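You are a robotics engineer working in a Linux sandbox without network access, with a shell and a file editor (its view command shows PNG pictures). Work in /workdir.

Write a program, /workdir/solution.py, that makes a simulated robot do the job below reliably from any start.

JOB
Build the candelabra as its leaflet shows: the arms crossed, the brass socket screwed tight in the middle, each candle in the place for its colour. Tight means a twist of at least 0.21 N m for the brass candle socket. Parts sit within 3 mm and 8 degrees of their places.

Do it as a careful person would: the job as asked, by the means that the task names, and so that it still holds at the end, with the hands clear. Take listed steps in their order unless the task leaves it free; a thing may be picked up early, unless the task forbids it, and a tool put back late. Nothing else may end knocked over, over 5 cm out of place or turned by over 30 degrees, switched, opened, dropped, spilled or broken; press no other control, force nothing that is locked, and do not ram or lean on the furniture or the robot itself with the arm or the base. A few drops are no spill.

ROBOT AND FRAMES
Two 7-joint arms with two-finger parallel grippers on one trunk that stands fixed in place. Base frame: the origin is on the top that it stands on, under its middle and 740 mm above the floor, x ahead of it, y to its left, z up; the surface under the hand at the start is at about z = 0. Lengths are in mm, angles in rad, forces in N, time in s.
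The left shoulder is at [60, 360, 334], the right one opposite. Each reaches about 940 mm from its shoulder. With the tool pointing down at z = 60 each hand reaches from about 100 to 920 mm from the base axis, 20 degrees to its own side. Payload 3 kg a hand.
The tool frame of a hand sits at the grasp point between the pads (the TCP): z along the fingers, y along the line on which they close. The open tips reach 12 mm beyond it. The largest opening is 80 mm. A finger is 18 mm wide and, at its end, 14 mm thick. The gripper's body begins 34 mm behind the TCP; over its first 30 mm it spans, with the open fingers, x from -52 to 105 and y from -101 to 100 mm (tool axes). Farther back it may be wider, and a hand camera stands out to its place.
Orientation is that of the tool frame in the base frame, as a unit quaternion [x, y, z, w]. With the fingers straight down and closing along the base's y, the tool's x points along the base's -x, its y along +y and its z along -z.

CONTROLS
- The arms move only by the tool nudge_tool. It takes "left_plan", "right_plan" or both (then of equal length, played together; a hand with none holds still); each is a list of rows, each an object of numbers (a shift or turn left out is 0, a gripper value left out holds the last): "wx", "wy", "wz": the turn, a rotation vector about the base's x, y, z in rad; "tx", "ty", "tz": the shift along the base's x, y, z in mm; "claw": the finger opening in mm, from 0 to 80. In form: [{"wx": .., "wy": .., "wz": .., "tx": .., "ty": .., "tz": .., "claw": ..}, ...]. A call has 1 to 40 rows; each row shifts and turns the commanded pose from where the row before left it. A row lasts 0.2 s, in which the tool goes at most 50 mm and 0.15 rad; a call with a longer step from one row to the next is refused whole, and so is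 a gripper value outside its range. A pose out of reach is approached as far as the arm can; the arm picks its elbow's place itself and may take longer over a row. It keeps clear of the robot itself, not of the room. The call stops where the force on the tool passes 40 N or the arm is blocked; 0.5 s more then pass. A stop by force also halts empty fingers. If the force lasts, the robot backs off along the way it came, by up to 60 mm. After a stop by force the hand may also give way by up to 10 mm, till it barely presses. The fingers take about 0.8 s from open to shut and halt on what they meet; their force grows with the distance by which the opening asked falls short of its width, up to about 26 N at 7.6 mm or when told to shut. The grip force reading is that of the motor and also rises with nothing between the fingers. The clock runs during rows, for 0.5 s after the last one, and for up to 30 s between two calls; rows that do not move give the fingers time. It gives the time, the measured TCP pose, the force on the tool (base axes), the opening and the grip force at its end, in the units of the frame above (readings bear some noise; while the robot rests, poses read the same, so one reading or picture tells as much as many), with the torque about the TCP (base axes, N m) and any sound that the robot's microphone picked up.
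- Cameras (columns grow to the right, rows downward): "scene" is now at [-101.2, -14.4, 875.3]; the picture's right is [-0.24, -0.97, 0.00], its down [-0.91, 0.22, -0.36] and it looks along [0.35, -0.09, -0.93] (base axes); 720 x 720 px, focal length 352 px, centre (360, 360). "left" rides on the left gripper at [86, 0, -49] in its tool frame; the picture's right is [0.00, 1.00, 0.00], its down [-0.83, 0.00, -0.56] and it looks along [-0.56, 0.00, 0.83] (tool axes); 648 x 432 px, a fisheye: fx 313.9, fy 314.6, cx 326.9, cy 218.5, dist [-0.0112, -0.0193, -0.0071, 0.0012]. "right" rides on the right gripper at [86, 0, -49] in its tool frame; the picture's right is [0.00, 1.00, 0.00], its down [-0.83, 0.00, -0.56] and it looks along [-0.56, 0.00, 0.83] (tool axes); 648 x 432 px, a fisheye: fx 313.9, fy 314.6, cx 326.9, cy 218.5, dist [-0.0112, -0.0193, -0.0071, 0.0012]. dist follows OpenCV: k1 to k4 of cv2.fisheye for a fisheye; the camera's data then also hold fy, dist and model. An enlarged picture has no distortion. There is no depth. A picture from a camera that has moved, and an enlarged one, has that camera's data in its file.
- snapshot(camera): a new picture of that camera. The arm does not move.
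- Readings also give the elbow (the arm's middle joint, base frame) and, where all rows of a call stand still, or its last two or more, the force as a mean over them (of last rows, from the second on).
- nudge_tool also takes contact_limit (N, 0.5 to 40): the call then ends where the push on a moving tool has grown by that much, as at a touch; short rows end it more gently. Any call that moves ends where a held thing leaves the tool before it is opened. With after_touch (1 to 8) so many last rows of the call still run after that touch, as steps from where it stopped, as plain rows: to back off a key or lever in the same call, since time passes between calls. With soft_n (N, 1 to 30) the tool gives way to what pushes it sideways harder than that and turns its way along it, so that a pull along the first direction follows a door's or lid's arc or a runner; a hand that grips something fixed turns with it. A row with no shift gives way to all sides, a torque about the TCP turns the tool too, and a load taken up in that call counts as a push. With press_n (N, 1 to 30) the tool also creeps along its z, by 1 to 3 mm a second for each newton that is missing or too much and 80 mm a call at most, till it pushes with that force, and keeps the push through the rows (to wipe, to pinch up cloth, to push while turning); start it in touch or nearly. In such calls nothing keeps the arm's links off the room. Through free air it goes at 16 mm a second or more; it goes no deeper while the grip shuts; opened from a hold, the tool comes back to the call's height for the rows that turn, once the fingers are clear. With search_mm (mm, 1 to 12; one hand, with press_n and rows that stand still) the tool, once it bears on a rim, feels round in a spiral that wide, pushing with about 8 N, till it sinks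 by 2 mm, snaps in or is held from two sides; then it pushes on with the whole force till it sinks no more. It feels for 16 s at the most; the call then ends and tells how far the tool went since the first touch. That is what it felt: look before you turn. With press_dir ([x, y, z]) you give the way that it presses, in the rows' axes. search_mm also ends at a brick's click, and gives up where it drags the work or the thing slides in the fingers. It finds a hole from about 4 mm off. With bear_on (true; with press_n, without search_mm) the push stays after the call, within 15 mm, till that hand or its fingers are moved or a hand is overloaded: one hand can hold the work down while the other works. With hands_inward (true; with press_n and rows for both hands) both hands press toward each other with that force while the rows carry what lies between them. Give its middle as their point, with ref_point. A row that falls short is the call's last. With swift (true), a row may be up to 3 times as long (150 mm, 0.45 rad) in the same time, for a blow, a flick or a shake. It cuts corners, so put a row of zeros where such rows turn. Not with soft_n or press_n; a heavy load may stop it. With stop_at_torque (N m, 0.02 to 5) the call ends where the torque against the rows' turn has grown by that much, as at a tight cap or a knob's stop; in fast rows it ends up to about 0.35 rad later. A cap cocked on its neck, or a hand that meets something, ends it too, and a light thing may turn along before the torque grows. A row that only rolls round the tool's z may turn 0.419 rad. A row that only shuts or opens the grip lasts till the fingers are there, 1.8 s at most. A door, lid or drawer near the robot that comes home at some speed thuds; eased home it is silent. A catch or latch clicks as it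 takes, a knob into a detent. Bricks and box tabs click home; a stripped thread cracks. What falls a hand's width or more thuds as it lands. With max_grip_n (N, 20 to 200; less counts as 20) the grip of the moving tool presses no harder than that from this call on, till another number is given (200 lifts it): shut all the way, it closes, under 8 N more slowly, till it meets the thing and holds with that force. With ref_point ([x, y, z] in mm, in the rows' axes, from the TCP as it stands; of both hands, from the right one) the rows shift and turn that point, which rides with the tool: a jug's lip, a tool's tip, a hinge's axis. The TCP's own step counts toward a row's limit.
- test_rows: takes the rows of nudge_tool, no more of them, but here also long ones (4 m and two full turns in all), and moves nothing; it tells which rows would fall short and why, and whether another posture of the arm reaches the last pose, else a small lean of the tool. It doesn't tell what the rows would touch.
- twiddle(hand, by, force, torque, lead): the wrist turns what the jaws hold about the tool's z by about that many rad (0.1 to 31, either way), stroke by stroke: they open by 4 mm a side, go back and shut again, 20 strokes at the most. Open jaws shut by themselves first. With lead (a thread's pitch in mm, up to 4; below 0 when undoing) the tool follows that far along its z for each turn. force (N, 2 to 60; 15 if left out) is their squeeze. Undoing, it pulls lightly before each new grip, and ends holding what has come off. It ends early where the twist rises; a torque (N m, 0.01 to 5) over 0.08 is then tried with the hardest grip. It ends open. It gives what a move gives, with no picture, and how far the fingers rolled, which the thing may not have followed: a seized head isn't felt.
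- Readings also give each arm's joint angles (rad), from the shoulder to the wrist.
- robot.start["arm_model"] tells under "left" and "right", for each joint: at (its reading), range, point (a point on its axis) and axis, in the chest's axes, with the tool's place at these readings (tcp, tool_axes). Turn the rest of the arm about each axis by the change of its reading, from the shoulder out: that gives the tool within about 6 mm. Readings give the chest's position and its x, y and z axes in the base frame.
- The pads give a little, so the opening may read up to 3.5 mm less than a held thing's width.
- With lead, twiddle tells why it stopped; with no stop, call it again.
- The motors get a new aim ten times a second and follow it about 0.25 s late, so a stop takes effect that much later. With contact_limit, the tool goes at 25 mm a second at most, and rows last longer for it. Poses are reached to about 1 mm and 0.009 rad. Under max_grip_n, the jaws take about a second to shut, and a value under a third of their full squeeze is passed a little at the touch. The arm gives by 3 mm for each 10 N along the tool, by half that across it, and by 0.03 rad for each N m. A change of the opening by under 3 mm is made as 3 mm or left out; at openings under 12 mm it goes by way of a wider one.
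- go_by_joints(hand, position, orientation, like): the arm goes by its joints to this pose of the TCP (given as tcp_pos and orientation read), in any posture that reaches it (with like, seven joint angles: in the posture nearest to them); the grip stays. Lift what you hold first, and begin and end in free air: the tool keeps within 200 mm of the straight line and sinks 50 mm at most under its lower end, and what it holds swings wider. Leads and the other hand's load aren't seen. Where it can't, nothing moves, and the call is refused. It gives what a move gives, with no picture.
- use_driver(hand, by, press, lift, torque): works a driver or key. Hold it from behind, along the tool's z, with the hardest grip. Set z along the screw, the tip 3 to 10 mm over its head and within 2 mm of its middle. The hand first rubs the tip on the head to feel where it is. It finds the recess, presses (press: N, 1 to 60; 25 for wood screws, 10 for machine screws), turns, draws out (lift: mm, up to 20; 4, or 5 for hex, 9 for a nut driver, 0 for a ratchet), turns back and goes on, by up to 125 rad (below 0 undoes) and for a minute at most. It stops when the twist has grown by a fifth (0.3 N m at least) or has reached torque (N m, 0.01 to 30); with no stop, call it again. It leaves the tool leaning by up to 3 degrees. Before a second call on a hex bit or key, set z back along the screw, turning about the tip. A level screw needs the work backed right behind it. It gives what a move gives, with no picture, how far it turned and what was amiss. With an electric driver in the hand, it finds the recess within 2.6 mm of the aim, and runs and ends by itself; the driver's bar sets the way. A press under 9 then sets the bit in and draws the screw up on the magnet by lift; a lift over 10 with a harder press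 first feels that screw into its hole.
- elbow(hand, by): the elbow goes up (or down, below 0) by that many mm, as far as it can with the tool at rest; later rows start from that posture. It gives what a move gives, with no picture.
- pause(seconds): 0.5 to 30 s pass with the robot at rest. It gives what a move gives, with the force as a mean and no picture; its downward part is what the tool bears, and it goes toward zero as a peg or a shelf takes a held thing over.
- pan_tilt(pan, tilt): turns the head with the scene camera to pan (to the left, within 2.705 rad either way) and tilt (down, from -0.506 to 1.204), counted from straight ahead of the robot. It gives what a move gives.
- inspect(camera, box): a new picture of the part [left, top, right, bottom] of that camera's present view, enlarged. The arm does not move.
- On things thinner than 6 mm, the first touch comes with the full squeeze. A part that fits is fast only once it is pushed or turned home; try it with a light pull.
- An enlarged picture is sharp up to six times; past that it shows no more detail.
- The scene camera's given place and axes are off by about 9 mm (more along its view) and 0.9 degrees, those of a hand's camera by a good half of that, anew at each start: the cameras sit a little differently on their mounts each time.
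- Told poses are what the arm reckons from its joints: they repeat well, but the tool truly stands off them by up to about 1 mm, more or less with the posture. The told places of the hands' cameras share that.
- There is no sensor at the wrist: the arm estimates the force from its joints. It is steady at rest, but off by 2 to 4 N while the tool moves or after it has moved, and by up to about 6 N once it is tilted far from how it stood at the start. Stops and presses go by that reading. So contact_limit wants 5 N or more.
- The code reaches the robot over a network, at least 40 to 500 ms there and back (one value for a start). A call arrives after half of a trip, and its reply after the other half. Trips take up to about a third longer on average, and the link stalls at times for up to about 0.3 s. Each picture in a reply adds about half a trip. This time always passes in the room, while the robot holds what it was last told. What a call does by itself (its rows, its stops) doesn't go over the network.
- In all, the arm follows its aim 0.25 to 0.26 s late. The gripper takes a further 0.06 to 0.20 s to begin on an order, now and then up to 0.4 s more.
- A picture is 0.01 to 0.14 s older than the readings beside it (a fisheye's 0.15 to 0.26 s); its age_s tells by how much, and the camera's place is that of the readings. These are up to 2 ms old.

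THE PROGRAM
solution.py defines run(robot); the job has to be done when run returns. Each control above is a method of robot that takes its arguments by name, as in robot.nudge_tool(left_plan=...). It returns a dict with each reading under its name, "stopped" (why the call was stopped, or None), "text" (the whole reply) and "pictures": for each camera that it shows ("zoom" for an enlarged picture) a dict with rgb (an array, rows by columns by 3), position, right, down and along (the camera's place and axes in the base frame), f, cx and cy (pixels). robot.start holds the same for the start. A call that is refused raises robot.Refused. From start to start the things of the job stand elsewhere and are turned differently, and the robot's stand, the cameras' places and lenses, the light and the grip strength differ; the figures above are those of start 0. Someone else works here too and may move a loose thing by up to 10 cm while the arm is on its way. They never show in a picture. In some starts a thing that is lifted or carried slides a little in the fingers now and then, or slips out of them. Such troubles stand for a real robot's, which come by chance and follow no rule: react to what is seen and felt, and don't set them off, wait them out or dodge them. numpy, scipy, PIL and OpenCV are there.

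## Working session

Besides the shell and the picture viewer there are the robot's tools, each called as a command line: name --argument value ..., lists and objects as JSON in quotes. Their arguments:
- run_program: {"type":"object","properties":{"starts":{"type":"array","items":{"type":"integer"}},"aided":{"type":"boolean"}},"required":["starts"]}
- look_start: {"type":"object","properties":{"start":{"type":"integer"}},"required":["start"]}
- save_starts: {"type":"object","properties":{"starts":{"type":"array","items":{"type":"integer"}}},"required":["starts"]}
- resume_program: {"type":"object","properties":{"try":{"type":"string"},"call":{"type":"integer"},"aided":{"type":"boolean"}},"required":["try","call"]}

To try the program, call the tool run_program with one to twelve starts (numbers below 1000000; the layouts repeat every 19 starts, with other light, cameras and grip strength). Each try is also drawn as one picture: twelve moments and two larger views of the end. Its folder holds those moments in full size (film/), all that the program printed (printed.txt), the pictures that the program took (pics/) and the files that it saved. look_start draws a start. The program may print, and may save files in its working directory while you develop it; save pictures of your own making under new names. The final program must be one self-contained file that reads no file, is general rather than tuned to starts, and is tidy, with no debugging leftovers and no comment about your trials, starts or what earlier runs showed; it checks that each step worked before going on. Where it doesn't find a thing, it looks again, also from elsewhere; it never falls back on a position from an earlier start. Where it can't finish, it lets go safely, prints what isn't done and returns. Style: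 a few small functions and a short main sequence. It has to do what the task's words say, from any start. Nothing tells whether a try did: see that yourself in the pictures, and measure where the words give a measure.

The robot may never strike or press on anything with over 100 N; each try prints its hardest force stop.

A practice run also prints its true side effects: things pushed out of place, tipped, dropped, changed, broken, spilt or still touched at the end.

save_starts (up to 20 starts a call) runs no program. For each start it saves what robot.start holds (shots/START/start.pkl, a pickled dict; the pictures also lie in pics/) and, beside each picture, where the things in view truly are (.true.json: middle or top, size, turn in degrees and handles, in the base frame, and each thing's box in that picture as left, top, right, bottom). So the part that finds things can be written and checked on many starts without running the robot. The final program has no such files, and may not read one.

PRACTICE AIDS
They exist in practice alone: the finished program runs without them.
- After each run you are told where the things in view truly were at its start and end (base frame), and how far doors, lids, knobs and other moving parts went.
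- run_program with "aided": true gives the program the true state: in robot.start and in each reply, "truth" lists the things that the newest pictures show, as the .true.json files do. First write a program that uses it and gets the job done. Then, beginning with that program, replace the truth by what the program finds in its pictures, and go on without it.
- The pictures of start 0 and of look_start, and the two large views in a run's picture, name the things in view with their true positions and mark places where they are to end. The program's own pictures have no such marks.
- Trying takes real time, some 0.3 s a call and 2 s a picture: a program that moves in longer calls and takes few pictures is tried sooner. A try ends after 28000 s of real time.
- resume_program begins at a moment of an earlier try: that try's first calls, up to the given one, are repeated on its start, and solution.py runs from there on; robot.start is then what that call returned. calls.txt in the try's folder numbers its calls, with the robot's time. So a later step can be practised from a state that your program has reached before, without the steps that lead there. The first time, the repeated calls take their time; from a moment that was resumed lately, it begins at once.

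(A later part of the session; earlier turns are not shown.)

```bash
cd /workdir; ls; wc -l src/*; cat dev/build.sh; cat src/a_head.py src/b_shapes.py src/c_vision.py
```

```text
__pycache__
dev
pics
runs
shots
solution.py
src
start0
   97 src/a_head.py
  117 src/b_shapes.py
  146 src/c_vision.py
  170 src/d_arms.py
  132 src/e_hand.py
  116 src/f_parts.py
  404 src/g_cell.py
  302 src/h_work.py
  259 src/i_survey.py
   34 src/j_calibrate.py
  154 src/k_main.py
 1931 total
#!/bin/sh
cat /workdir/src/*.py | python -c "
import sys,re
s=sys.stdin.read()
s=re.sub(r'\n+(# -{20,})',r'\n\n\n\1',s)
open('/workdir/solution.py','w').write(s.rstrip()+'\n')"
python -m py_compile /workdir/solution.py && wc /workdir/solution.py
"""Builds the candelabra of the leaflet with two arms and their hand cameras.

Lengths are in mm, angles in rad. A pose is a 4 x 4 matrix in the base frame.
"""
from collections import Counter
from copy import copy
from dataclasses import dataclass
from functools import cache
from itertools import accumulate, chain as concatenated, groupby, islice, product

import cv2
import numpy as np
from numpy.linalg import inv, norm
from scipy import ndimage
from scipy.optimize import least_squares
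from scipy.sparse.csgraph import dijkstra
from scipy.spatial.distance import cdist
from scipy.spatial.transform import Rotation


class Setback(Exception):
    """A step went wrong in a way that another try may mend."""


# ---------------------------------------------------------------- geometry

def pose(at=(0, 0, 0), axes=np.eye(3)):
    result = np.eye(4)
    result[:3, :3], result[:3, 3] = axes, at
    return result


def turn(vector):
    return Rotation.from_rotvec(vector).as_matrix()


def about(axis, angle):
    """Rotation matrices about x (0), y (1) or z (2), for one angle or many."""
    i, j = (axis + 1) % 3, (axis + 2) % 3
    result = np.zeros(np.shape(angle) + (3, 3))
    result[..., axis, axis] = 1
    result[..., i, i] = result[..., j, j] = np.cos(angle)
    result[..., j, i], result[..., i, j] = np.sin(angle), -np.sin(angle)
    return result


def upright(at, yaw=0.0):
    return pose(at, about(2, yaw))


def shifted(frame, by):
    return pose(frame[:3, 3] + by, frame[:3, :3])


def raised(frame, by):
    return shifted(frame, (0, 0, by))


def rolled(frame, by):
    return pose(frame[:3, 3], about(2, by) @ frame[:3, :3])


def carry(frame, points):
    return np.asarray(points) @ frame[:3, :3].T + frame[:3, 3]


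def yaw_of(frame):
    return bearing(frame[:, 0])


def bearing(vector):
    return np.arctan2(vector[1], vector[0])


def lean_of(frame):
    return np.arccos(np.clip(frame[2, 2], -1, 1))


def unit(vectors):
    return vectors / np.maximum(norm(vectors, axis=-1, keepdims=True), 1e-9)


def difference(start, end):
    """The shift and the rotation vector that take one pose to another."""
    return np.r_[end[:3, 3] - start[:3, 3], Rotation.from_matrix(end[:3, :3] @ start[:3, :3].T).as_rotvec()]


def label(frame):
    return (np.round(frame, 2) + 0.0).tobytes()


def grid(reach, step):
    """Offsets on a lattice; reach and step hold one value for each axis."""
    axes = [s * np.arange(-round(r / s), round(r / s) + 1) for r, s in np.broadcast(reach, step)]
    return np.stack(np.meshgrid(*axes), -1).reshape(-1, len(axes))


# ---------------------------------------------------------------- shapes of the parts

def ring(radius, z):
    """Points and tangents of a level circle."""
    angle = np.linspace(0, 2 * np.pi, int(np.clip(4 * radius, 24, 60)), endpoint=False)
    c, s = np.cos(angle), np.sin(angle)
    return np.c_[radius * c, radius * s, z + 0 * c], np.c_[-s, c, 0 * c]


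def line(start, end):
    count = int(np.clip(norm(end - start), 8, 30))
    return np.linspace(start, end, count + 4)[2:-2], np.tile(unit(end - start), (count, 1))


def joined(edges):
    return tuple(map(np.vstack, zip(*edges)))


class Turned:
    """A round solid. Outside and bore are profiles of (radius, height); rims are its sharp circles, seen from above or below."""

    def __init__(self, outside, rims, bore=((0, 0),), rims_below=None):
        self.outside, self.bore = np.array(outside, float).T, np.array(bore, float).T
        self.rims = joined([ring(*rim) for rim in rims])
        self.rims_below = joined([ring(*rim) for rim in rims_below]) if rims_below else self.rims

    def holds(self, points):
        radius, z = norm(points[..., :2], axis=-1), points[..., 2]
        outer = np.interp(z, *self.outside[::-1], left=0, right=0)
        return (radius < outer - 0.15) & (radius > np.interp(z, *self.bore[::-1]) - 0.01)

    def edges(self, eye):
        """The rims, and the outline where the lines of sight graze the solid."""
        z = np.linspace(*self.outside[1, [0, -1]], 26)[1:-1]
        below, radius, above = (np.interp(z + dz, *self.outside[::-1]) for dz in (-0.01, 0, 0.01))
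        slope = (above - below) / 0.02
        cosine = (radius + slope * (eye[2] - z)) / max(norm(eye[:2]), 1e-6)
        z, radius, slope, cosine = (np.tile(v[abs(cosine) < 1], 2) for v in (z, radius, slope, cosine))
        angle = np.arctan2(eye[1], eye[0]) + np.arccos(cosine) * np.repeat([1, -1], len(z) // 2)
        points = np.c_[radius * np.cos(angle), radius * np.sin(angle), z]
        tangents = unit(np.cross(np.c_[np.cos(angle), np.sin(angle), -slope], eye - points))
        return joined([self.rims if eye[2] > 0 else self.rims_below, (points, tangents)])


class Block:
    """A box around the z axis. Only the edges of its top are looked for."""

    def __init__(self, length, width, bottom, top):
        self.low, self.high = np.array([-length / 2, -width / 2, bottom]), np.array([length / 2, width / 2, top])
        corners = self.high * np.array([(1, 1, 1), (-1, 1, 1), (-1, -1, 1), (1, -1, 1)])
        self.lines = joined(map(line, corners, np.roll(corners, 1, 0)))

    def holds(self, points):
        return ((points > self.low + 0.05) & (points < self.high - 0.05)).all(-1)

    def edges(self, eye):
        return self.lines


class Sheet:
    """A leaning sheet that stands on the y axis. Its bottom edge and the lower part of its sides are looked for."""

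    def __init__(self, width, slant):
        left = np.array([0, width / 2, 0])
        self.lines = joined([line(left, 0 * left), line(-left, 0 * left), line(left, left + slant / 2), line(-left, slant / 2 - left)])

    def holds(self, points):
        return np.zeros(points.shape[:-1], bool)

    def edges(self, eye):
        return self.lines


class Compound:
    """Solids in a row, each given with its place along x."""

    def __init__(self, *pieces):
        self.pieces = [(solid, np.array([x, 0, 0])) for solid, x in pieces]

    def holds(self, points):
        return np.any([solid.holds(points - at) for solid, at in self.pieces], 0)

    def edges(self, eye):
        found = [(solid.edges(eye - at), at) for solid, at in self.pieces]
        return joined([(points + at, tangents) for (points, tangents), at in found])


def socket_shape(cup, mouth):
    return Turned([(11.5, 0), (11.5, 3), (8, 6), (8, 11), (cup - 0.9, 15), (cup, 19), (cup, 36.3), (cup + 1, 38.5), (cup + 1, 40)],
                  [(11.5, 0), (11.5, 3), (8, 6), (4.2, 0), (cup - 0.9, 15), (cup + 1, 40), (mouth, 40)],
                  [(4.2, 0), (4.2, 14), (0, 14.1), (0, 18), (mouth - 1, 18.1), (mouth - 1, 38), (mouth, 40)])


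def bead_shape(face, belly, height):
    z = np.linspace(0, height, 13)
    radius = np.sqrt(belly ** 2 - (belly ** 2 - face ** 2) * (2 * z / height - 1) ** 2)
    return Turned(np.c_[radius, z], product((face, 6.33), (0, height)), [(6.33, 0)])


def arm_shape(reach):
    return Compound((HUB, 0), (Block(9.7, 9.7, 5, 9), 0), (Block(2 * reach, 10.6, 0, 8.3), 0), (ARM_END, reach), (ARM_END, -reach))


BASE = Turned([(54.7, 0), (54.7, 5.7), (46, 11), (44.2, 13.6), (20, 22), (14, 26), (15, 29.5)], [(54.7, 5.7), (44.25, 13.6), (15, 29.5)])
SKIRT = Turned(BASE.outside.T, [(54.7, 5.7), (44.25, 13.6)])
THREAD = Turned([(3.98, 120), (3.98, 132.3), (3, 134)], [(3, 134)])
HUB = Turned([(13.96, 0), (13.96, 9)], [(13.96, 0), (13.96, 9)])
PIN = Turned([(3.96, 3), (3.96, 14.3), (2.8, 16)], [(2.8, 16)])
ARM_END = Turned([(12, 0), (12, 8.2), (11.3, 9), (3.96, 9.01), (3.96, 23.3), (2.8, 25)], [(11.9, 0), (11.55, 8.6), (2.8, 25)])
DISH = Turned([(12, 0), (22.4, 1), (22.9, 1.8), (22.9, 9)], [(22.92, 9), (21.57, 9), (4.54, 3)],
              [(4.5, 0), (4.5, 3), (21.6, 3.5), (21.6, 9)], [(22.4, 1), (4.54, 0)])
RING = Turned([(11.9, 0), (11.9, 11.5), (11.45, 12)], [(11.87, 0.2), (11.44, 12), (6.81, 12)], [(6.4, 11.5), (6.81, 12)])
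TAPER = Compound((Turned([(10.28, 0), (10.28, 77.9)], [(10.28, 0)]), 0), (Turned([(10.28, 77.9), (3.34, 90)], [(3.34, 90)]), 0),
                 (Turned([(0.63, 90), (0.63, 97.9)], [(0.63, 97.9)]), 0))
STEM = Compound((Block(8.82, 8.82, 29.5, 119.5), 0), (THREAD, 0))
SLANT = np.array([160, 0, 277])
LEAFLET = Sheet(425, SLANT)
# ---------------------------------------------------------------- fitting shapes to pictures

class View:
    """A picture with its camera; mount is the camera's true pose in its told one."""

    def __init__(self, picture, mount):
        axes = np.column_stack([picture['right'], picture['down'], picture['along']])
        self.told = pose(picture['position'], Rotation.from_matrix(axes).as_matrix())
        self.frame = self.told @ mount
        self.eye = self.frame[:3, 3]
        self.rgb = picture['rgb']
        self.focus = np.array([picture['f'], picture.get('fy', picture['f'])])
        self.centre = np.array([picture['cx'], picture['cy']])
        self.fisheye = picture['dist'] if picture.get('model') == 'fisheye' else None
        self.blurs = {}
        self.cover = np.zeros((0, 4))

    def bent(self, angle):
        """Distance from the picture's centre, in focal lengths, of a ray at this angle."""
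        if self.fisheye is None:
            return np.tan(np.minimum(angle, 1.5))
        return angle * (1 + sum(k * angle ** (2 * n + 2) for n, k in enumerate(self.fisheye)))

    def project(self, points):
        local = (points - self.eye) @ self.frame[:3, :3]
        if self.fisheye is None:
            return self.centre + self.focus * local[..., :2] / np.maximum(local[..., 2:], 1)
        angle = np.arctan2(norm(local[..., :2], axis=-1, keepdims=True), local[..., 2:])
        return self.centre + self.focus * unit(local[..., :2]) * self.bent(np.minimum(angle, 1.35))

    def rays(self, pixels):
        flat = (pixels - self.centre) / self.focus
        angles = np.linspace(0, 1.35, 2000)
        angle = np.interp(norm(flat, axis=-1, keepdims=True), self.bent(angles), angles)
        return np.concatenate([unit(flat) * np.sin(angle), np.cos(angle)], -1) @ self.frame[:3, :3].T

    def on_level(self, pixels, z):
        rays = self.rays(pixels)
        return self.eye + rays * (z - self.eye[2]) / np.minimum(rays[..., 2:], -0.02)

    def shows(self, pixels):
        return ((pixels > 2) & (pixels < np.array(self.rgb.shape[1::-1]) - 3)).all(-1)

    def covered(self, points):
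        """Marks the points that lie in or behind a ball of the cover."""
        rays, centres = unit(points - self.eye), self.cover[:, :3] - self.eye
        depth = np.clip(rays @ centres.T, 0, norm(points - self.eye, axis=1, keepdims=True))
        return (norm(depth[..., None] * rays[:, None] - centres, axis=2) < self.cover[:, 3]).any(1)

    def pixels_per_mm(self, point):
        return self.focus[0] / norm(point - self.eye)

    def edge_map(self, blur):
        """The structure tensor (xx, xy, yy) of the colours, scaled to the height of a step."""
        blur = round(max(blur, 0.8), 1)
        if blur not in self.blurs:
            smooth = cv2.GaussianBlur(self.rgb.astype(np.float32), (0, 0), blur) * (1.25 * np.hypot(blur, 0.8))
            dx, dy = (cv2.Sobel(smooth, -1, a, 1 - a, ksize=1) for a in (1, 0))
            self.blurs[blur] = np.dstack([(a * b).mean(2) for a, b in ((dx, dx), (dx, dy), (dy, dy))])
        return self.blurs[blur]

    def contrast(self, pixels, normals, blur):
        """Height of the step in colour across the normals, less that along them."""
        maps = pixels.astype(np.float32)
        xx, xy, yy = cv2.split(cv2.remap(self.edge_map(blur), maps, None, cv2.INTER_LINEAR))
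        nx, ny = normals[..., 0], normals[..., 1]
        across = np.maximum(xx * nx * nx + 2 * xy * nx * ny + yy * ny * ny, 0)
        return np.maximum(np.sqrt(across) - 1.5 * np.sqrt(np.maximum(xx + yy - across, 0)), 0)


def model_edges(shape, frame, view):
    """The shape's edges that the view shows: points, tangents, pixels and normals in the picture."""
    eye = carry(inv(frame), view.eye)
    points, tangents = shape.edges(eye)
    hidden = shape.holds(points[:, None] + np.geomspace(0.6, 90, 24)[:, None] * unit(eye - points)[:, None]).any(1)
    points, tangents = carry(frame, points[~hidden]), tangents[~hidden] @ frame[:3, :3].T
    pixels = view.project(points)
    along = unit(view.project(points + 0.01 * tangents) - pixels)
    keep = view.shows(pixels) & ~view.covered(points)
    return points[keep], tangents[keep], pixels[keep], along[keep, ::-1] * (1, -1)


def likely_poses(shape, frames, view, offsets, blur_mm, count):
    """The few shifted frames whose edges fall best on edges of the picture."""
    peaks = []
    for frame in frames:
        points, _, _, normals = model_edges(shape, frame, view)
        if len(points) < 12:
            continue
        every = slice(None, None, len(points) // 120 + 1)
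        blur = blur_mm * view.pixels_per_mm(frame[:3, 3])
        contrast = np.vstack([view.contrast(view.project(points[every] + some[:, None]), normals[every], blur)
                              for some in np.array_split(offsets, len(offsets) // 4000 + 1)])
        score = (contrast / (contrast + 15)).mean(1)
        for _ in range(count):
            best = score.argmax()
            peaks.append((score[best], shifted(frame, offsets[best])))
            score[norm(offsets - offsets[best], axis=1) <= 3 * blur_mm] = -1
    return [frame for score, frame in sorted(peaks, key=lambda peak: -peak[0])[:count] if score > 0]


def edge_residuals(shape, frame, view, window):
    """For each model edge: its distance from the nearest strong edge, and how a move changes that."""
    points, tangents, pixels, normals = model_edges(shape, frame, view)
    if not len(points):
        return np.zeros(0), np.zeros((0, 6))
    scale = view.pixels_per_mm(frame[:3, 3])
    width = max(window * scale, 2)
    steps = np.linspace(-width, width, 25)
    contrast = view.contrast(pixels[:, None] + steps[:, None] * normals[:, None], normals[:, None], 0.12 * scale)
    before, here, after = contrast[:, :-2], contrast[:, 1:-1], contrast[:, 2:]
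    merit = np.sqrt(here) * np.exp(-(steps[1:-1] / width) ** 2) * ((here >= before) & (here >= after) & (here > 6))
    pick = np.arange(len(points)), merit.argmax(1)
    bend = np.minimum(before - 2 * here + after, -1e-6)[pick]
    found = steps[pick[1] + 1] + (steps[1] - steps[0]) * np.clip(0.5 * (before - after)[pick] / bend, -1, 1)
    planes = unit(np.cross(view.rays(pixels + found[:, None] * normals), tangents))
    distance = np.where(merit[pick] > 0, ((points - view.eye) * planes).sum(1), 99)
    return distance, np.hstack([planes, np.cross(points - frame[:3, 3], planes)])


def refine(shape, frame, views, slack, axes=np.eye(3), coarse=()):
    """Moves the frame till its edges fit. Slack tells how far it may shift along and turn about the axes."""
    freedom = np.kron(np.eye(2), axes) * slack
    grain = max(1.0, 4 / min(view.pixels_per_mm(frame[:3, 3]) for view in views))
    moved, weight = np.zeros(6), np.zeros(1)
    for window in grain * np.array([*coarse, 0.9, 0.7, 0.5, 0.4, 0.4]):
        distance, slope = map(np.concatenate, zip(*(edge_residuals(shape, frame, v, window) for v in views)))
        if len(distance) < 12:
            return frame, 0.0
        slope, step = slope @ freedom, np.zeros(6)
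        for _ in range(3):
            weight = 1 / (1 + ((distance + slope @ step) / (0.4 * window)) ** 2) ** 2
            trust = weight / 0.3 ** 2
            step = -np.linalg.solve((slope.T * trust) @ slope + np.eye(6), slope.T @ (trust * distance) + moved)
        moved += step
        change = freedom @ step
        frame = pose(frame[:3, 3] + change[:3], turn(change[3:]) @ frame[:3, :3])
    return frame, weight.mean()


def fit(shape, frames, view, offsets, slack, axes=np.eye(3), blur_mm=0.4, coarse=()):
    """Searches the offsets from the frames for the shape. Gives its pose and the share of its edges seen."""
    found = [refine(shape, frame, [view], slack, axes, coarse) for frame in likely_poses(shape, frames, view, offsets, blur_mm, 3)]
    return max(found, key=lambda result: result[1], default=(frames[0], 0.0))
```

```bash
cd /workdir; cat src/d_arms.py src/e_hand.py
```

```text
# ---------------------------------------------------------------- the arms and the room they need

SIDES = {'right': -1, 'left': 1}
LOWEST = np.array([-2.862, -1.728, -2.862, 0.105, -2.862, -0.576, -3.648])
HIGHEST = np.array([2.862, 1.728, 2.862, 3.037, 2.862, 3.124, 2.077])
PARKED = np.array([-0.95, -0.5, 0, 2.35, 0, 0.3, 0])
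CROSSROADS = np.array([(swing, 0, 0, 2.0, 0, 1.15, roll) for swing in (-0.9, 0, 0.9) for roll in (-2, 0)])
RETREATS = np.array([[(0, 0, 4), (4, 0, 3)], [(3, 3, 3), (3, -3, 3)], [(0, 4, 3), (0, -4, 3)], [(2, 0, 4), (4, 0, 1)]])
CHANCE = np.random.default_rng(0)
SHOULDER, UPPER_ARM, FOREARM, WRIST = np.array([(60, -360, 334), (82.5, 0, 316), (-82.5, 0, 384), (-88, 0, 207)])


def chain(start, end, radius, count):
    """Balls in a row. Bodies are given as balls: x, y, z and radius."""
    return np.c_[np.linspace(start, end, count), np.full(count, radius)]


def placed(frame, balls):
    centres = balls[:, :3] @ np.swapaxes(frame[..., :3, :3], -1, -2) + frame[..., None, :3, 3]
    return np.concatenate([centres, np.broadcast_to(balls[:, 3:], centres.shape[:-1] + (1,))], -1)


def clearance(balls, obstacles):
    """The least gap to the obstacles, for one body or for each of many."""
    flat = balls.reshape(-1, 4)
    gaps = (cdist(flat[:, :3], obstacles[:, :3]) - obstacles[:, 3]).min(1) - flat[:, 3]
    return gaps.reshape(balls.shape[:-1]).min(-1)


FAR = 1e7
TABLE = np.array([(300, 0, -FAR, FAR)])
TRUNK = np.vstack([chain((0, 0, 20), (0, 0, 800), 42, 22), [(40, 0, 80, 42)]]
                  + [chain((60, y, 30), (60, y, 250), 76, 6) for y in (-360, 360)]
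                  + [chain((-20, y - 30, 40), (-20, y + 30, 40), 85, 2) for y in (-360, 360)]
                  + [chain((85, y - 35, -15), (85, y + 35, -15), 50, 3) for y in (-360, 360)])
COLUMNS = {side: chain((62, 354 * sign, 30), (62, 354 * sign, 334), 76, 11) for side, sign in SIDES.items()}
PALM = np.vstack([chain((0, -87, -51), (0, 87, -51), 17, 13), chain((0, -78, -82), (0, 78, -82), 28, 7),
                  [(94, 0, -65, 21), (60, 0, -84, 14), (0, 60, -140, 32), (0, -60, -140, 32)],
                  chain((-42, -7, -56), (-42, 7, -56), 13, 2), [(-38, 0, -76, 20)],
                  chain((0, 0, -140), (0, 0, -215), 48, 3)])


def fingers(gap):
    return np.array([(0, side * (gap / 2 + out), z, radius) for side in (-1, 1)
                     for out, z, radius in ((7, 5, 10), (8, -7, 11), (16, -24, 13))])


def pointing(heading, tilt=0.0):
    """Tool axes: the camera looks toward the heading, and the fingers lean that way by the tilt."""
    return about(2, heading) @ about(1, -tilt) @ np.diag([-1, 1, -1])


def forward(side, q):
    """The tool's pose and the arm's balls for one set of joint angles or for many."""
    mirror = np.array([1, -SIDES[side], 1])
    turns = list(accumulate((about(axis, q[..., n]) for n, axis in enumerate((2, 1, 2, 1, 2, 1, 2))), np.matmul))
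    elbow = SHOULDER + turns[2] @ UPPER_ARM
    wrist = elbow + turns[3] @ FOREARM
    tool = np.zeros(q.shape[:-1] + (4, 4)) + np.eye(4)
    tool[..., :3, :3], tool[..., :3, 3] = turns[6] * np.outer(mirror, mirror), (wrist + turns[5] @ WRIST) * mirror
    links = [(elbow, 95), (wrist, 60), (wrist + 75 * turns[5][..., 1], 50), (wrist - 75 * turns[5][..., 1], 50)]
    links += [(wrist + turns[3] @ (0, 0, -back), 72) for back in (110, 200, 290)]
    links += [(SHOULDER + turns[2] @ (0, 0, up), 85) for up in (110, 220)]
    return tool, np.stack([np.insert(centre * mirror, 3, radius, -1) for centre, radius in links], -2)


def inverse(side, tool):
    """All joint angles that reach a tool pose, in fine steps of the last joint."""
    mirror = np.array([1, -SIDES[side], 1])
    q7 = np.arange(LOWEST[6], HIGHEST[6], 0.02)
    hand = tool[:3, :3] * np.outer(mirror, mirror) @ about(2, -q7)
    span = tool[:3, 3] * mirror - hand @ WRIST - SHOULDER
    upper, fore = norm(UPPER_ARM), norm(FOREARM)
    with np.errstate(invalid='ignore'):
        q4 = np.arccos(((span ** 2).sum(1) - upper ** 2 - fore ** 2) / (2 * upper * fore))
        q4 += np.arctan2(UPPER_ARM[0], UPPER_ARM[2]) - np.arctan2(FOREARM[0], FOREARM[2])
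        in_forearm, in_hand = about(1, -q4) @ UPPER_ARM + FOREARM, np.einsum('nji,nj->ni', hand, span)
        roll = np.arcsin(-in_hand[:, 1] / in_forearm[:, 0])
    found = []
    for q5, sign in product((roll, np.pi - roll), (1, -1)):
        q6 = np.arctan2(in_forearm[:, 0] * np.cos(q5), in_forearm[:, 2]) - np.arctan2(in_hand[:, 0], in_hand[:, 2])
        arm = hand @ about(1, -q6) @ about(2, -q5) @ about(1, -q4)
        found.append(np.c_[np.arctan2(sign * arm[:, 1, 2], sign * arm[:, 0, 2]), sign * np.arccos(np.clip(arm[:, 2, 2], -1, 1)),
                           np.arctan2(sign * arm[:, 2, 1], -sign * arm[:, 2, 0]), q4, q5, q6, q7])
    q = (np.vstack(found) - LOWEST) % (2 * np.pi) + LOWEST
    return q[((q > LOWEST + 0.04) & (q < HIGHEST - 0.04)).all(1)]


def own_room(side, tool, arm):
    """How far the wrist and the palm stay outside the margins that the robot keeps around its bases."""
    palm = clearance(placed(tool, PALM), np.vstack(list(COLUMNS.values())))
    return np.minimum(clearance(arm[..., 1:2, :], COLUMNS[side]) - 94, palm - 22)


def posture(side, tool, obstacles, near=None):
    """The easiest clear joint angles for a tool pose, with their strain; infinite strain if there are none."""
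    q = inverse(side, tool)[::2]
    if len(q):
        arm = forward(side, q)[1]
        room = own_room(side, tool, arm)
        strain = 5 * np.maximum(0.35 - np.minimum(q - LOWEST, HIGHEST - q), 0).sum(1) + 0.1 * np.maximum(20 - room, 0)
        strain += 0.4 * abs(q[:, [2, 4]]).sum(1) + 0.1 * abs(q[:, 6]) + 3 * np.maximum(1 - q[:, 3], 0)
        order = np.argsort(strain if near is None else strain + 2 * abs(q - near).sum(1))
        few = order[((room > -15) & (arm[:, 0, 2] > 330))[order]][:24:2]
        for n in few[clearance(arm[few], obstacles) > 8] if len(few) else ():
            return q[n], strain[n]
    return None, np.inf


def trails(side, q, tools, obstacles):
    """Tells whether an arm can follow these tool poses from a posture, smoothly and clear of the obstacles."""
    for tool in tools:
        before, q = q, min(inverse(side, tool), key=lambda option: norm(option - q), default=q + 1)
        if abs(q - before).max() > 0.4 or clearance(forward(side, q)[1], obstacles) < 5:
            return False
    return True


def retreats(side, q, direction, obstacles):
    """The postures on the way as the tool backs off along a line."""
    tool = forward(side, q)[0]
    for far in (50, 110, 180, 280):
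        q = posture(side, shifted(tool, far * unit(direction)), obstacles, q)[0]
        if q is None:
            return
        yield q


def shortest(stops, tolls, room, margin):
    """The quickest way over the stops from the first to the second that keeps the margin where it can, or None."""
    need = np.minimum(room(stops) - 3, margin)
    lengths = cdist(stops, stops, 'chebyshev') + tolls + tolls[:, None]

    @cache
    def blocked(a, b):
        path = np.linspace(stops[a], stops[b], int(lengths[a, b] / 0.07))
        return any((room(some) < need[[a, b]].min(0)).any() for some in (path[2::6], path))

    while True:
        before, way = dijkstra(lengths, indices=0, return_predecessors=True)[1], [1]
        while way[0] > 0:
            way.insert(0, before[way[0]])
        if way[0] < 0:
            return None
        leg = next((leg for leg in zip(way, way[1:]) if blocked(*leg)), None)
        if leg is None:
            return stops[way]
        lengths[leg] = lengths[leg[::-1]] = 0


def route(side, start, goal, obstacles, floor, load, trail):
    """A clear way over the floor between two postures, as postures between which the joints go straight, or None.

    Where it is hard to find, the postures of earlier ways and random ones are tried too."""
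    def room(q):
        tool, arm = forward(side, q)
        body = np.concatenate([arm, placed(tool, np.vstack([PALM, load]))], -2)
        return np.concatenate([clearance(body[..., None, :], obstacles), body[..., 2] - body[..., 3] - floor,
                               own_room(side, tool, arm)[..., None] + 10], -1)

    usual = [start, goal]
    for margin, known, directions in zip((20, 15, 10, 5), (CROSSROADS, trail, (), ()), RETREATS):
        usual += [q for q in known if room(q).min() > 4]
        usual += [q for end, direction in product((start, goal), directions)
                  for q in retreats(side, end, direction, obstacles) if room(q).min() > 4]
        detours = np.clip(CHANCE.choice(usual, 60) + CHANCE.normal(0, 0.02 * margin + 0.05, (60, 7)), LOWEST + 0.2, HIGHEST - 0.2)
        stops = np.vstack([usual, detours[room(detours).min(1) > margin + 8]])
        way = shortest(stops, np.where(np.arange(len(stops)) < len(usual), 0.3, 1.5), room, margin)
        if way is not None:
            return way
# ---------------------------------------------------------------- a hand

def row(step):
    return dict(zip(('tx', 'ty', 'tz', 'wx', 'wy', 'wz'), map(float, step)))


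class Hand:
    """One arm with its gripper and its camera."""

    def __init__(self, robot, side):
        self.robot, self.side = robot, side
        self.shoulder = SHOULDER * (1, -SIDES[side], 1)
        self.read(robot.start)
        self.aim, self.hover = self.tool, 0
        self.lens = robot.start['pictures'][side]
        self.camera = inv(self.tool) @ View(self.lens, np.eye(4)).told
        self.mount = np.eye(4)
        self.part = self.hold = self.span = None
        self.verdicts, self.trail = {}, []

    def read(self, reply):
        at, turned, self.joints, self.force, self.torque, self.gap = (
            np.array(reply['%s_%s' % (self.side, name)]) for name in
            ('tcp_pos', 'orientation', 'joint angles', 'ft_force', 'wrist_torque', 'finger_gap'))
        self.tool = pose(at, Rotation.from_quat(turned).as_matrix())

    def call(self, control, **arguments):
        reply = getattr(self.robot, control)(**arguments)
        self.read(reply)
        reply['stopped'] = reply['stopped'] or 'out of reach' in reply['text']
        if reply['stopped']:
            self.aim = self.tool
        if self.part and (self.gap < 0.6 * self.span or 'left the tool' in reply['text']):
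            part, self.part = self.part, None
            self.jaws(part.opening() - 4)
            raise Setback('the %s slipped out of the fingers' % part.kind.name)
        return reply

    def nudge(self, rows, **options):
        return self.call('nudge_tool', **{self.side + '_plan': rows}, **options)['stopped']

    def follow(self, poses, step=25, rest=0, **options):
        """Goes straight from pose to pose, step mm a row. Tells whether it came through without a stop."""
        rows = []
        for goal in poses:
            way, self.aim = difference(self.aim, goal), goal
            count = int(min(max(norm(way[:3]) / step, norm(way[3:]) / min(step / 150, 0.14)) + 1, 36))
            rows += [row(way / count)] * count
        rows += [{'tx': 0}] * rest
        return not any(self.nudge(rows[n:n + 40], **options) for n in range(0, len(rows), 40))

    def glide(self, goal, step=25, rest=0, **options):
        return self.follow([goal], step, rest, **options)

    def probe(self, depth, step, limit):
        """Goes straight down till the push has grown by the limit. Tells whether it went the whole depth."""
        start = self.aim
        through = self.glide(raised(start, -depth), step, contact_limit=limit)
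        self.aim = raised(start, -depth if through else (self.tool - start)[2, 3])
        return through

    def feel_in(self, push):
        """Feels round for the hole while the held part bears on its rim."""
        self.nudge([{'tx': 0}] * 2, press_n=push, search_mm=3)
        self.aim = self.tool

    def lift(self):
        """Goes straight up to the height from which the hand came down."""
        if self.aim[2, 3] < self.hover - 1:
            self.glide(raised(self.aim, self.hover - self.aim[2, 3]), 15)

    def go(self, q, goal):
        """Asks the robot to go to a pose by its joints. Tells whether it agreed."""
        try:
            self.call('go_by_joints', hand=self.side, position=goal[:3, 3].tolist(), like=q.tolist(),
                      orientation=Rotation.from_matrix(goal[:3, :3]).as_quat().tolist())
        except self.robot.Refused:
            return False
        return True

    def swing(self, start, end, goal=None):
        """Goes from posture to posture, in stages so short that the tool keeps near the straight line."""
        poses = forward(self.side, np.linspace(start, end, 15))[0]
        path, goal = poses[:, :3, 3], poses[-1] if goal is None else goal
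        bowed = norm(path - np.linspace(path[0], path[-1], 15), axis=1).max() > 150 or path[:, 2].min() < path[[0, -1], 2].min() - 35
        if bowed or not self.go(end, goal):
            if bowed or abs(end - start).max() > 0.5:
                self.swing(start, (start + end) / 2)
                return self.swing((start + end) / 2, end, goal)
            self.follow([poses[7], goal], 30)
        self.aim = goal if norm(self.tool - goal) < 5 else self.tool
        if norm(self.tool - goal) > 10:
            raise Setback('the %s arm did not get through' % self.side)

    def reaches(self, tool):
        """Asks the robot whether any posture of this arm reaches a pose."""
        if label(tool) not in self.verdicts:
            reply = self.robot.test_rows(**{self.side + '_plan': [row(difference(self.aim, tool))]})
            self.verdicts[label(tool)] = 'no clear posture' not in reply['text']
        return self.verdicts[label(tool)]

    def jaws(self, opening, **options):
        self.nudge([{'claw': float(np.clip(opening, 0, 80))}], **options)

    def rest(self, seconds=0.5):
        self.call('pause', seconds=seconds)

    def overview(self):
        return View(self.robot.snapshot(camera=self.side)['pictures'][self.side], self.mount)

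    def look(self, point, radius):
        """An enlarged view of the ball around a point."""
        lens = View(self.lens, self.mount)
        local = carry(lens.frame @ inv(self.tool @ self.camera @ self.mount), point)
        half = np.clip(radius * lens.pixels_per_mm(local), 54, 200)
        x, y = np.clip(lens.project(local), half, np.array(lens.rgb.shape[1::-1]) - half)
        reply = self.robot.inspect(camera=self.side, box=[int(x - half), int(y - half), int(x + half), int(y + half)])
        return View(reply['pictures']['zoom'], self.mount)

    def load(self):
        """The fingers and what they hold, as balls in the tool frame."""
        return np.vstack([fingers(self.gap)] + ([placed(self.hold, self.part.kind.balls)] if self.part else []))

    def body(self, joints=None):
        tool, arm = forward(self.side, self.joints if joints is None else joints)
        return np.vstack([arm, np.r_[self.shoulder, 125], placed(tool, np.vstack([PALM, self.load()]))])

    def heading_to(self, point):
        return bearing(point - self.shoulder)

    def parked(self):
        return norm(self.tool - forward(self.side, PARKED)[0]) < 15
```

```bash
cd /workdir; cat src/f_parts.py; sed -n 1,200p src/g_cell.py
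```

```text
# ---------------------------------------------------------------- the parts and the leaflet's steps

@dataclass(eq=False)
class Kind:
    name: str
    shape: object
    balls: np.ndarray
    height: float
    width: float        # between the fingers
    grip: float         # height on the part of the pads' middle
    tint: tuple         # shares of red, green and blue
    keyed: bool = False
    ends: tuple = ()    # where a long part can be held besides

    def length(self):
        return np.ptp(self.balls[:, :3], axis=0).max() + self.width


@dataclass(eq=False)
class Part:
    kind: Kind
    frame: np.ndarray
    seat: object = None
    vetted: bool = False    # known to stay in easy reach

    def balls(self):
        return placed(self.frame, self.kind.balls)

    def lies(self):
        return bool(lean_of(self.frame) > 0.6)

    def on_side(self):
        return bool(0.6 < lean_of(self.frame) < 2.6)

    def stubby(self):
        """Tells whether it lies and fits between the fingers lengthwise too."""
        return self.on_side() and not self.kind.ends

    def hooks(self):
        return self.kind is PAN and not self.lies()

    def opening(self):
        return np.hypot(self.kind.width, self.kind.height * self.stubby()) + 16

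    def middle(self):
        return carry(self.frame, (0, 0, self.kind.height / 2))


@dataclass(eq=False)
class Seat:
    """A part's place in the frame of the foot, and the peg or cup that takes it."""
    kind: Kind
    place: np.ndarray
    peg: object
    level: float        # height of the place over the peg's origin
    entry: float        # height of the peg's top over the place
    drop: float = 0.0   # how far the part has to slide by itself, since the peg would meet the palm
    thread: float = 0.0  # how far it has to be screwed down
    arm: object = None  # the seat of the arm that carries this one


SILVER, BRASS, WOOD = (0.34, 0.33, 0.33), (0.44, 0.365, 0.195), (0.48, 0.29, 0.23)


def post(low, high, radius, count):
    return chain((0, 0, low), (0, 0, high), radius, count)


def arm_kind(name, reach):
    ends = [(x, 0, z, radius) for x in (-reach, reach) for z, radius in ((4, 13), (19, 6))]
    balls = np.vstack([chain((-reach, 0, 4), (reach, 0, 4), 7, reach // 6), ends, [(0, 0, 2, 14)]])
    return Kind(name, arm_shape(reach), balls, 9, 28, 11, SILVER, True, ((-reach, 0, 4), (reach, 0, 4)))


def candle_kind(colour, tint):
    return Kind(colour + ' candle', TAPER, post(8, 86, 11, 8), 90, 21, 67, tint, ends=((0, 0, 15), (0, 0, 67)))


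FOOT = Kind('foot', Compound((BASE, 0), (STEM, 0)),
            np.vstack([post(35, 128, 6.5, 13), [(0, 0, 5, 26)], np.insert(ring(38, 0)[0][::6], 3, 19, 1)]), 134, 9, 106, SILVER, True)
LONG_BEAD = Kind('long bead', bead_shape(10.55, 12.95, 34), post(10, 24, 14, 3), 34, 26, 21, WOOD)
ROUND_BEAD = Kind('round bead', bead_shape(10.12, 16.41, 26), post(13, 13, 17, 1), 26, 33, 15, WOOD)
ARMS = LONG_ARM, SHORT_ARM = arm_kind('long arm', 100), arm_kind('short arm', 68)
COLLAR = Kind('brass collar', RING, post(6, 6, 13.5, 1), 12, 24, 11, BRASS)
PAN = Kind('drip pan', DISH, np.insert(ring(15, 3)[0][::8], 3, 10, 1), 9, 46, 11, SILVER)
BRASS_SOCKET = Kind('brass socket', socket_shape(15, 11.85), post(10, 29, 17, 3), 40, 30, 26, BRASS)
SILVER_SOCKET = Kind('silver socket', socket_shape(13.75, 11.85), post(10, 29, 16, 3), 40, 27.5, 26, SILVER)
CANDLES = RED, CREAM, ORANGE = (candle_kind('red', (0.6, 0.2, 0.2)), candle_kind('cream', (0.36, 0.34, 0.3)),
                                candle_kind('orange', (0.58, 0.29, 0.13)))
RACK = Kind('rack', Block(230, 48, 0, 26), np.vstack([chain((-104, y, 13), (104, y, 13), 16, 13) for y in (-12, 12)]), 26, 48, 13, (0.4, 0.33, 0.27), True)


def rests(kind):
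    """The poses about the origin in which a kind of part can rest on the table."""
    rolls = [(0, 0)] + [(np.pi / 2, kind.width / 2)] * (kind not in (FOOT, RACK))
    rolls += [(np.pi, kind.height)] * (kind in (PAN, BRASS_SOCKET, SILVER_SOCKET)) + [(2.18, 16.6)] * (kind in ARMS)
    return [pose((0, np.sin(roll) * kind.height / 2, level), about(0, roll)) for roll, level in rolls]


def leaflet_steps():
    """The seats in the leaflet's order. The long arm lies along x and the short one along y."""
    steps, z, palm = [], 29.9, 33
    for kind in (LONG_BEAD, LONG_ARM, ROUND_BEAD, SHORT_ARM, COLLAR, PAN, BRASS_SOCKET):
        place = upright((0, 0, z), np.pi / 2 * (kind is SHORT_ARM))
        drop = max(FOOT.height - z - kind.grip - palm, 0)
        steps.append(Seat(kind, place, FOOT.shape, z, FOOT.height - z, drop, 5 * (kind is BRASS_SOCKET)))
        z += 3 if kind is PAN else kind.height
    ends = [(arm, arm.place @ pose((x, 0, 0))) for arm, reach in ((steps[1], 100), (steps[3], 68)) for x in (reach, -reach)]
    steps += [Seat(PAN, raised(end, 9), ARM_END, 9, 16, arm=arm) for arm, end in ends]
    steps += [Seat(SILVER_SOCKET, raised(end, 12), Compound((DISH, 0), (PIN, 0)), 3, 13, arm=arm) for arm, end in ends]
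    cups = [(RED, steps[6]), (CREAM, steps[-2]), (CREAM, steps[-1]), (ORANGE, steps[-4]), (ORANGE, steps[-3])]
    return steps + [Seat(kind, raised(cup.place, 18), cup.kind.shape, 18, 22, arm=cup.arm) for kind, cup in cups]


STEPS = leaflet_steps()
KINDS = list(dict.fromkeys([FOOT, RACK] + [seat.kind for seat in STEPS]))
# ---------------------------------------------------------------- planning moves

HEADINGS = np.arange(24) * np.pi / 12
TILTS = (0, 0.25, 0.5, 0.6, -0.25, -0.5, -0.7, -0.9, -1.05)
SKEWS = np.add.outer((0, np.pi), (-0.5, -0.25, 0.25, 0.5)).ravel()
ALONG = np.r_[0, np.pi, SKEWS]
HOVER = 50
NOTHING = np.zeros((0, 4))


class Cell:
    """The two hands and what is known to stand on the table."""

    def __init__(self, robot):
        self.hands = [Hand(robot, side) for side in SIDES]
        self.troubles = (Setback, robot.Refused)
        self.room = np.vstack([TRUNK, chain((560, -760, 150), (560, 760, 150), 150, 28), (600 + FAR, 0, 0, FAR)])
        self.parts, self.handled, self.views = [], None, []
        self.setbacks, self.site_ready = 0, False
        self.tried, self.failed = [], []    # tool poses of this attempt at a step, and of those that went wrong

    @property
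    def foot(self):
        return next((part for part in self.parts if part.kind is FOOT), None)

    def put_foot(self, frame):
        """Notes where the foot stands, with all that is seated on it."""
        change = upright(frame[:3, 3] * (1, 1, 0), yaw_of(frame)) @ inv(self.foot.frame)
        for part in self.built():
            part.frame = change @ part.frame

    def put_seat(self, seat, at):
        """Notes where a seat is found: its arm turns on the stem, and the foot moves by the rest."""
        if seat.arm:
            stem = pose(self.foot.frame[:3, 3])
            angle = bearing(at - stem[:3, 3]) - bearing(self.place(seat)[:3, 3] - stem[:3, 3])
            for part in self.parts:
                if part.seat and seat.arm in (part.seat, part.seat.arm):
                    part.frame = rolled(stem, angle) @ inv(stem) @ part.frame
        self.put_foot(shifted(self.foot.frame, at - self.place(seat)[:3, 3]))

    def built(self):
        return [part for part in self.parts if part.seat or part.kind is FOOT]

    def seated(self, seat):
        return next((part for part in self.parts if part.seat is seat), None)

    def place(self, seat):
        """Where a seat is now. The arms have some play on the stem."""
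        arm = seat.arm and self.seated(seat.arm)
        return (arm.frame @ inv(seat.arm.place) if arm else self.foot.frame) @ seat.place

    def loose(self, kind):
        return [part for part in self.parts if part.kind is kind and not part.seat]

    def missing(self):
        needed = Counter([FOOT, RACK] + [seat.kind for seat in STEPS])
        return list((needed - Counter(part.kind for part in self.parts)).elements())

    def floor(self):
        """The height over which the hands are clear of the things that have not been found."""
        return max((kind.height + 15 for kind in self.missing()), default=0)

    def held(self):
        return next((hand.part for hand in self.hands if hand.part), None)

    def ready_first(self):
        return sorted(self.hands, key=Hand.parked)

    def other(self, hand):
        return self.hands[hand is self.hands[0]]

    def things(self, *without):
        """The balls of the room and of the parts on the table."""
        return np.vstack([self.room] + [part.balls() for part in self.parts if part not in without])

    def obstacles(self, hand, *without):
        """What stands in a hand's way while the other arm is parked."""
        return np.vstack([self.things(hand.part, *without), self.other(hand).body(PARKED)])


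def find_way(cell, hand, q, after=None):
    """A clear way to a posture: from where the arm is, or from the pick of a move with its part in the fingers."""
    part = after.part if after else hand.part
    load = np.vstack([fingers(part.kind.width), placed(inv(after.grasp), part.kind.balls)]) if after else hand.load()
    obstacles = np.vstack([cell.things(part, cell.other(hand).part), cell.other(hand).body()])
    way = route(hand.side, after.pick if after else hand.joints, q, obstacles, cell.floor(), load, hand.trail)
    if way is not None and len(way) > 2:
        hand.trail = [*hand.trail[-10:], *way]
    return way


def travel(cell, hand, q, goal=None):
    """Takes an arm to a posture by a clear way."""
    way, hand.hover = find_way(cell, hand, q), 0
    if way is None:
        raise Setback('no clear way for the %s arm' % hand.side)
    for n in range(1, len(way)):
        hand.swing(way[n - 1], way[n], goal if n == len(way) - 1 else None)
    hand.hover = hand.aim[2, 3]


def park(cell, hand):
    if not hand.parked():
        travel(cell, hand, PARKED)


def visit(cell, hand, tool):
    """Takes a hand to a pose in free air, if it can get there."""
    obstacles = np.vstack([TABLE, cell.obstacles(hand)])
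    q, strain = posture(hand.side, tool, obstacles, hand.joints)
    if strain > 3 or clearance(placed(tool, np.vstack([PALM, hand.load()])), obstacles) < 15:
        return False
    park(cell, cell.other(hand))
    if not hand.reaches(tool) or find_way(cell, hand, q) is None:
        return False
    travel(cell, hand, q, tool)
    hand.rest()
    return True


def lookouts(cell, point):
    """Takes the hands in turn to poses over a point of the candelabra; a held part is kept out of the line of sight."""
    height = max(part.balls()[:, 2].max() for part in cell.built()) + 55
    for aside, hand, off in product((-35, 0) if cell.held() else (0, 30, -30), cell.ready_first(), (0.8, -0.8, 0, 1.6, -1.6, 2.2, -2.2)):
        if visit(cell, hand, pose((*point[:2], height), pointing(hand.heading_to(point) + off)) @ pose((aside, 0, 0))):
            yield hand


class Reach:
    """Rates tool poses that a hand comes down to from a hover, among given obstacles."""

    def __init__(self, cell, hand, obstacles, gap, hover, touched=TABLE):
        self.cell, self.hand, self.obstacles, self.hover = cell, hand, obstacles, hover
        self.body, self.touched, self.known = np.vstack([PALM, fingers(gap)]), touched, {}

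    def __call__(self, tool):
        if label(tool) not in self.known:
            self.known[label(tool)] = self.rate(tool)
        return self.known[label(tool)]

    def rate(self, tool):
        """The cost of a tool pose, and the posture for the hover."""
        side, way = self.hand.side, np.array([raised(tool, z) for z in np.linspace(0, self.hover, 4)])
        room = clearance(placed(way, self.body), self.obstacles).min()
        if min(room, clearance(placed(tool, PALM), self.touched)) < 3:
            return np.inf, None
        obstacles = np.vstack([TABLE, self.obstacles])
        low, low_strain = posture(side, tool, obstacles)
        high, high_strain = (None, np.inf) if low is None else posture(side, way[-1], obstacles, low)
        if high is None or abs(high - low).max() > 0.9:
            return np.inf, None
        cost = max(low_strain, high_strain) + 0.12 * max(25 - room, 0) + 1.2 * (np.pi - lean_of(tool))
        cost += 3 * sum(norm((tool - past)[:2, 3]) < 25 and norm((tool - past)[:3, :3]) < 0.6 for past in self.cell.failed)
        return cost + 0.05 * abs(high - self.hand.joints).max(), high


def around(point, heading, tilt):
    """The tool pose with the pads' middle at a point, or as low over it as the table lets the finger tips go."""
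    x, y, z = point
    return pose((x, y, max(z, 9 * (np.cos(tilt) + abs(np.sin(tilt))) + 1.8)), pointing(heading, tilt)) @ pose((0, 0, -3))


def grasps(part, tilts):
    """Tool poses that hold a part by its sides, or a stubby one by its ends. An arm is held askew, or it would hide the stem."""
    kind, axis = part.kind, bearing(part.frame[:, 2])
    if kind is FOOT:
        headings = yaw_of(part.frame) + HEADINGS[::6]
    elif kind.keyed:
        headings = yaw_of(part.frame) + SKEWS
    else:
        headings = axis + HEADINGS[::12] if part.on_side() else HEADINGS
    handles = list(product([carry(part.frame, (0, 0, kind.grip))], headings))
    handles += list(product([part.middle() + (0, 0, 5)], axis + HEADINGS[6::12])) * part.stubby()
    return [around(point, heading, tilt) for (point, heading), tilt in product(handles, tilts)]


def handholds(part):
    """Tool poses by which a part can be towed: a long one by its middle or an end, another by its near side.

    An upright pan is hooked with one of the open fingers."""
    if part.kind.ends:
        ends = carry(part.frame, part.kind.ends)
        return [around(*choice) for choice in product([*ends, part.middle()], bearing(ends[1] - ends[0]) + ALONG, TILTS)]
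    tools = [around(part.middle() - about(2, heading)[:, 0] * 0.23 * part.kind.width * np.sign(tilt), heading, tilt)
             for heading, tilt in product(HEADINGS, TILTS)]
    if part.hooks():
        return [raised(tool, 1.7) @ pose((0, side * (part.opening() / 2 + 7), 0)) for tool, side in product(tools, (-1, 1))]
    return tools


def poses_of(kind, frame):
    """The poses in which a part fills the same place."""
    return [rolled(frame, yaw) for yaw in ((0, np.pi) if kind.keyed else HEADINGS)]


def seat_reach(cell, hand, seat):
    obstacles = cell.obstacles(hand)
    beside = obstacles[norm(obstacles[:, :2] - cell.place(seat)[:2, 3], axis=1) > 17]
    return Reach(cell, hand, beside, seat.kind.width + 12, seat.entry - seat.drop + 75)
```

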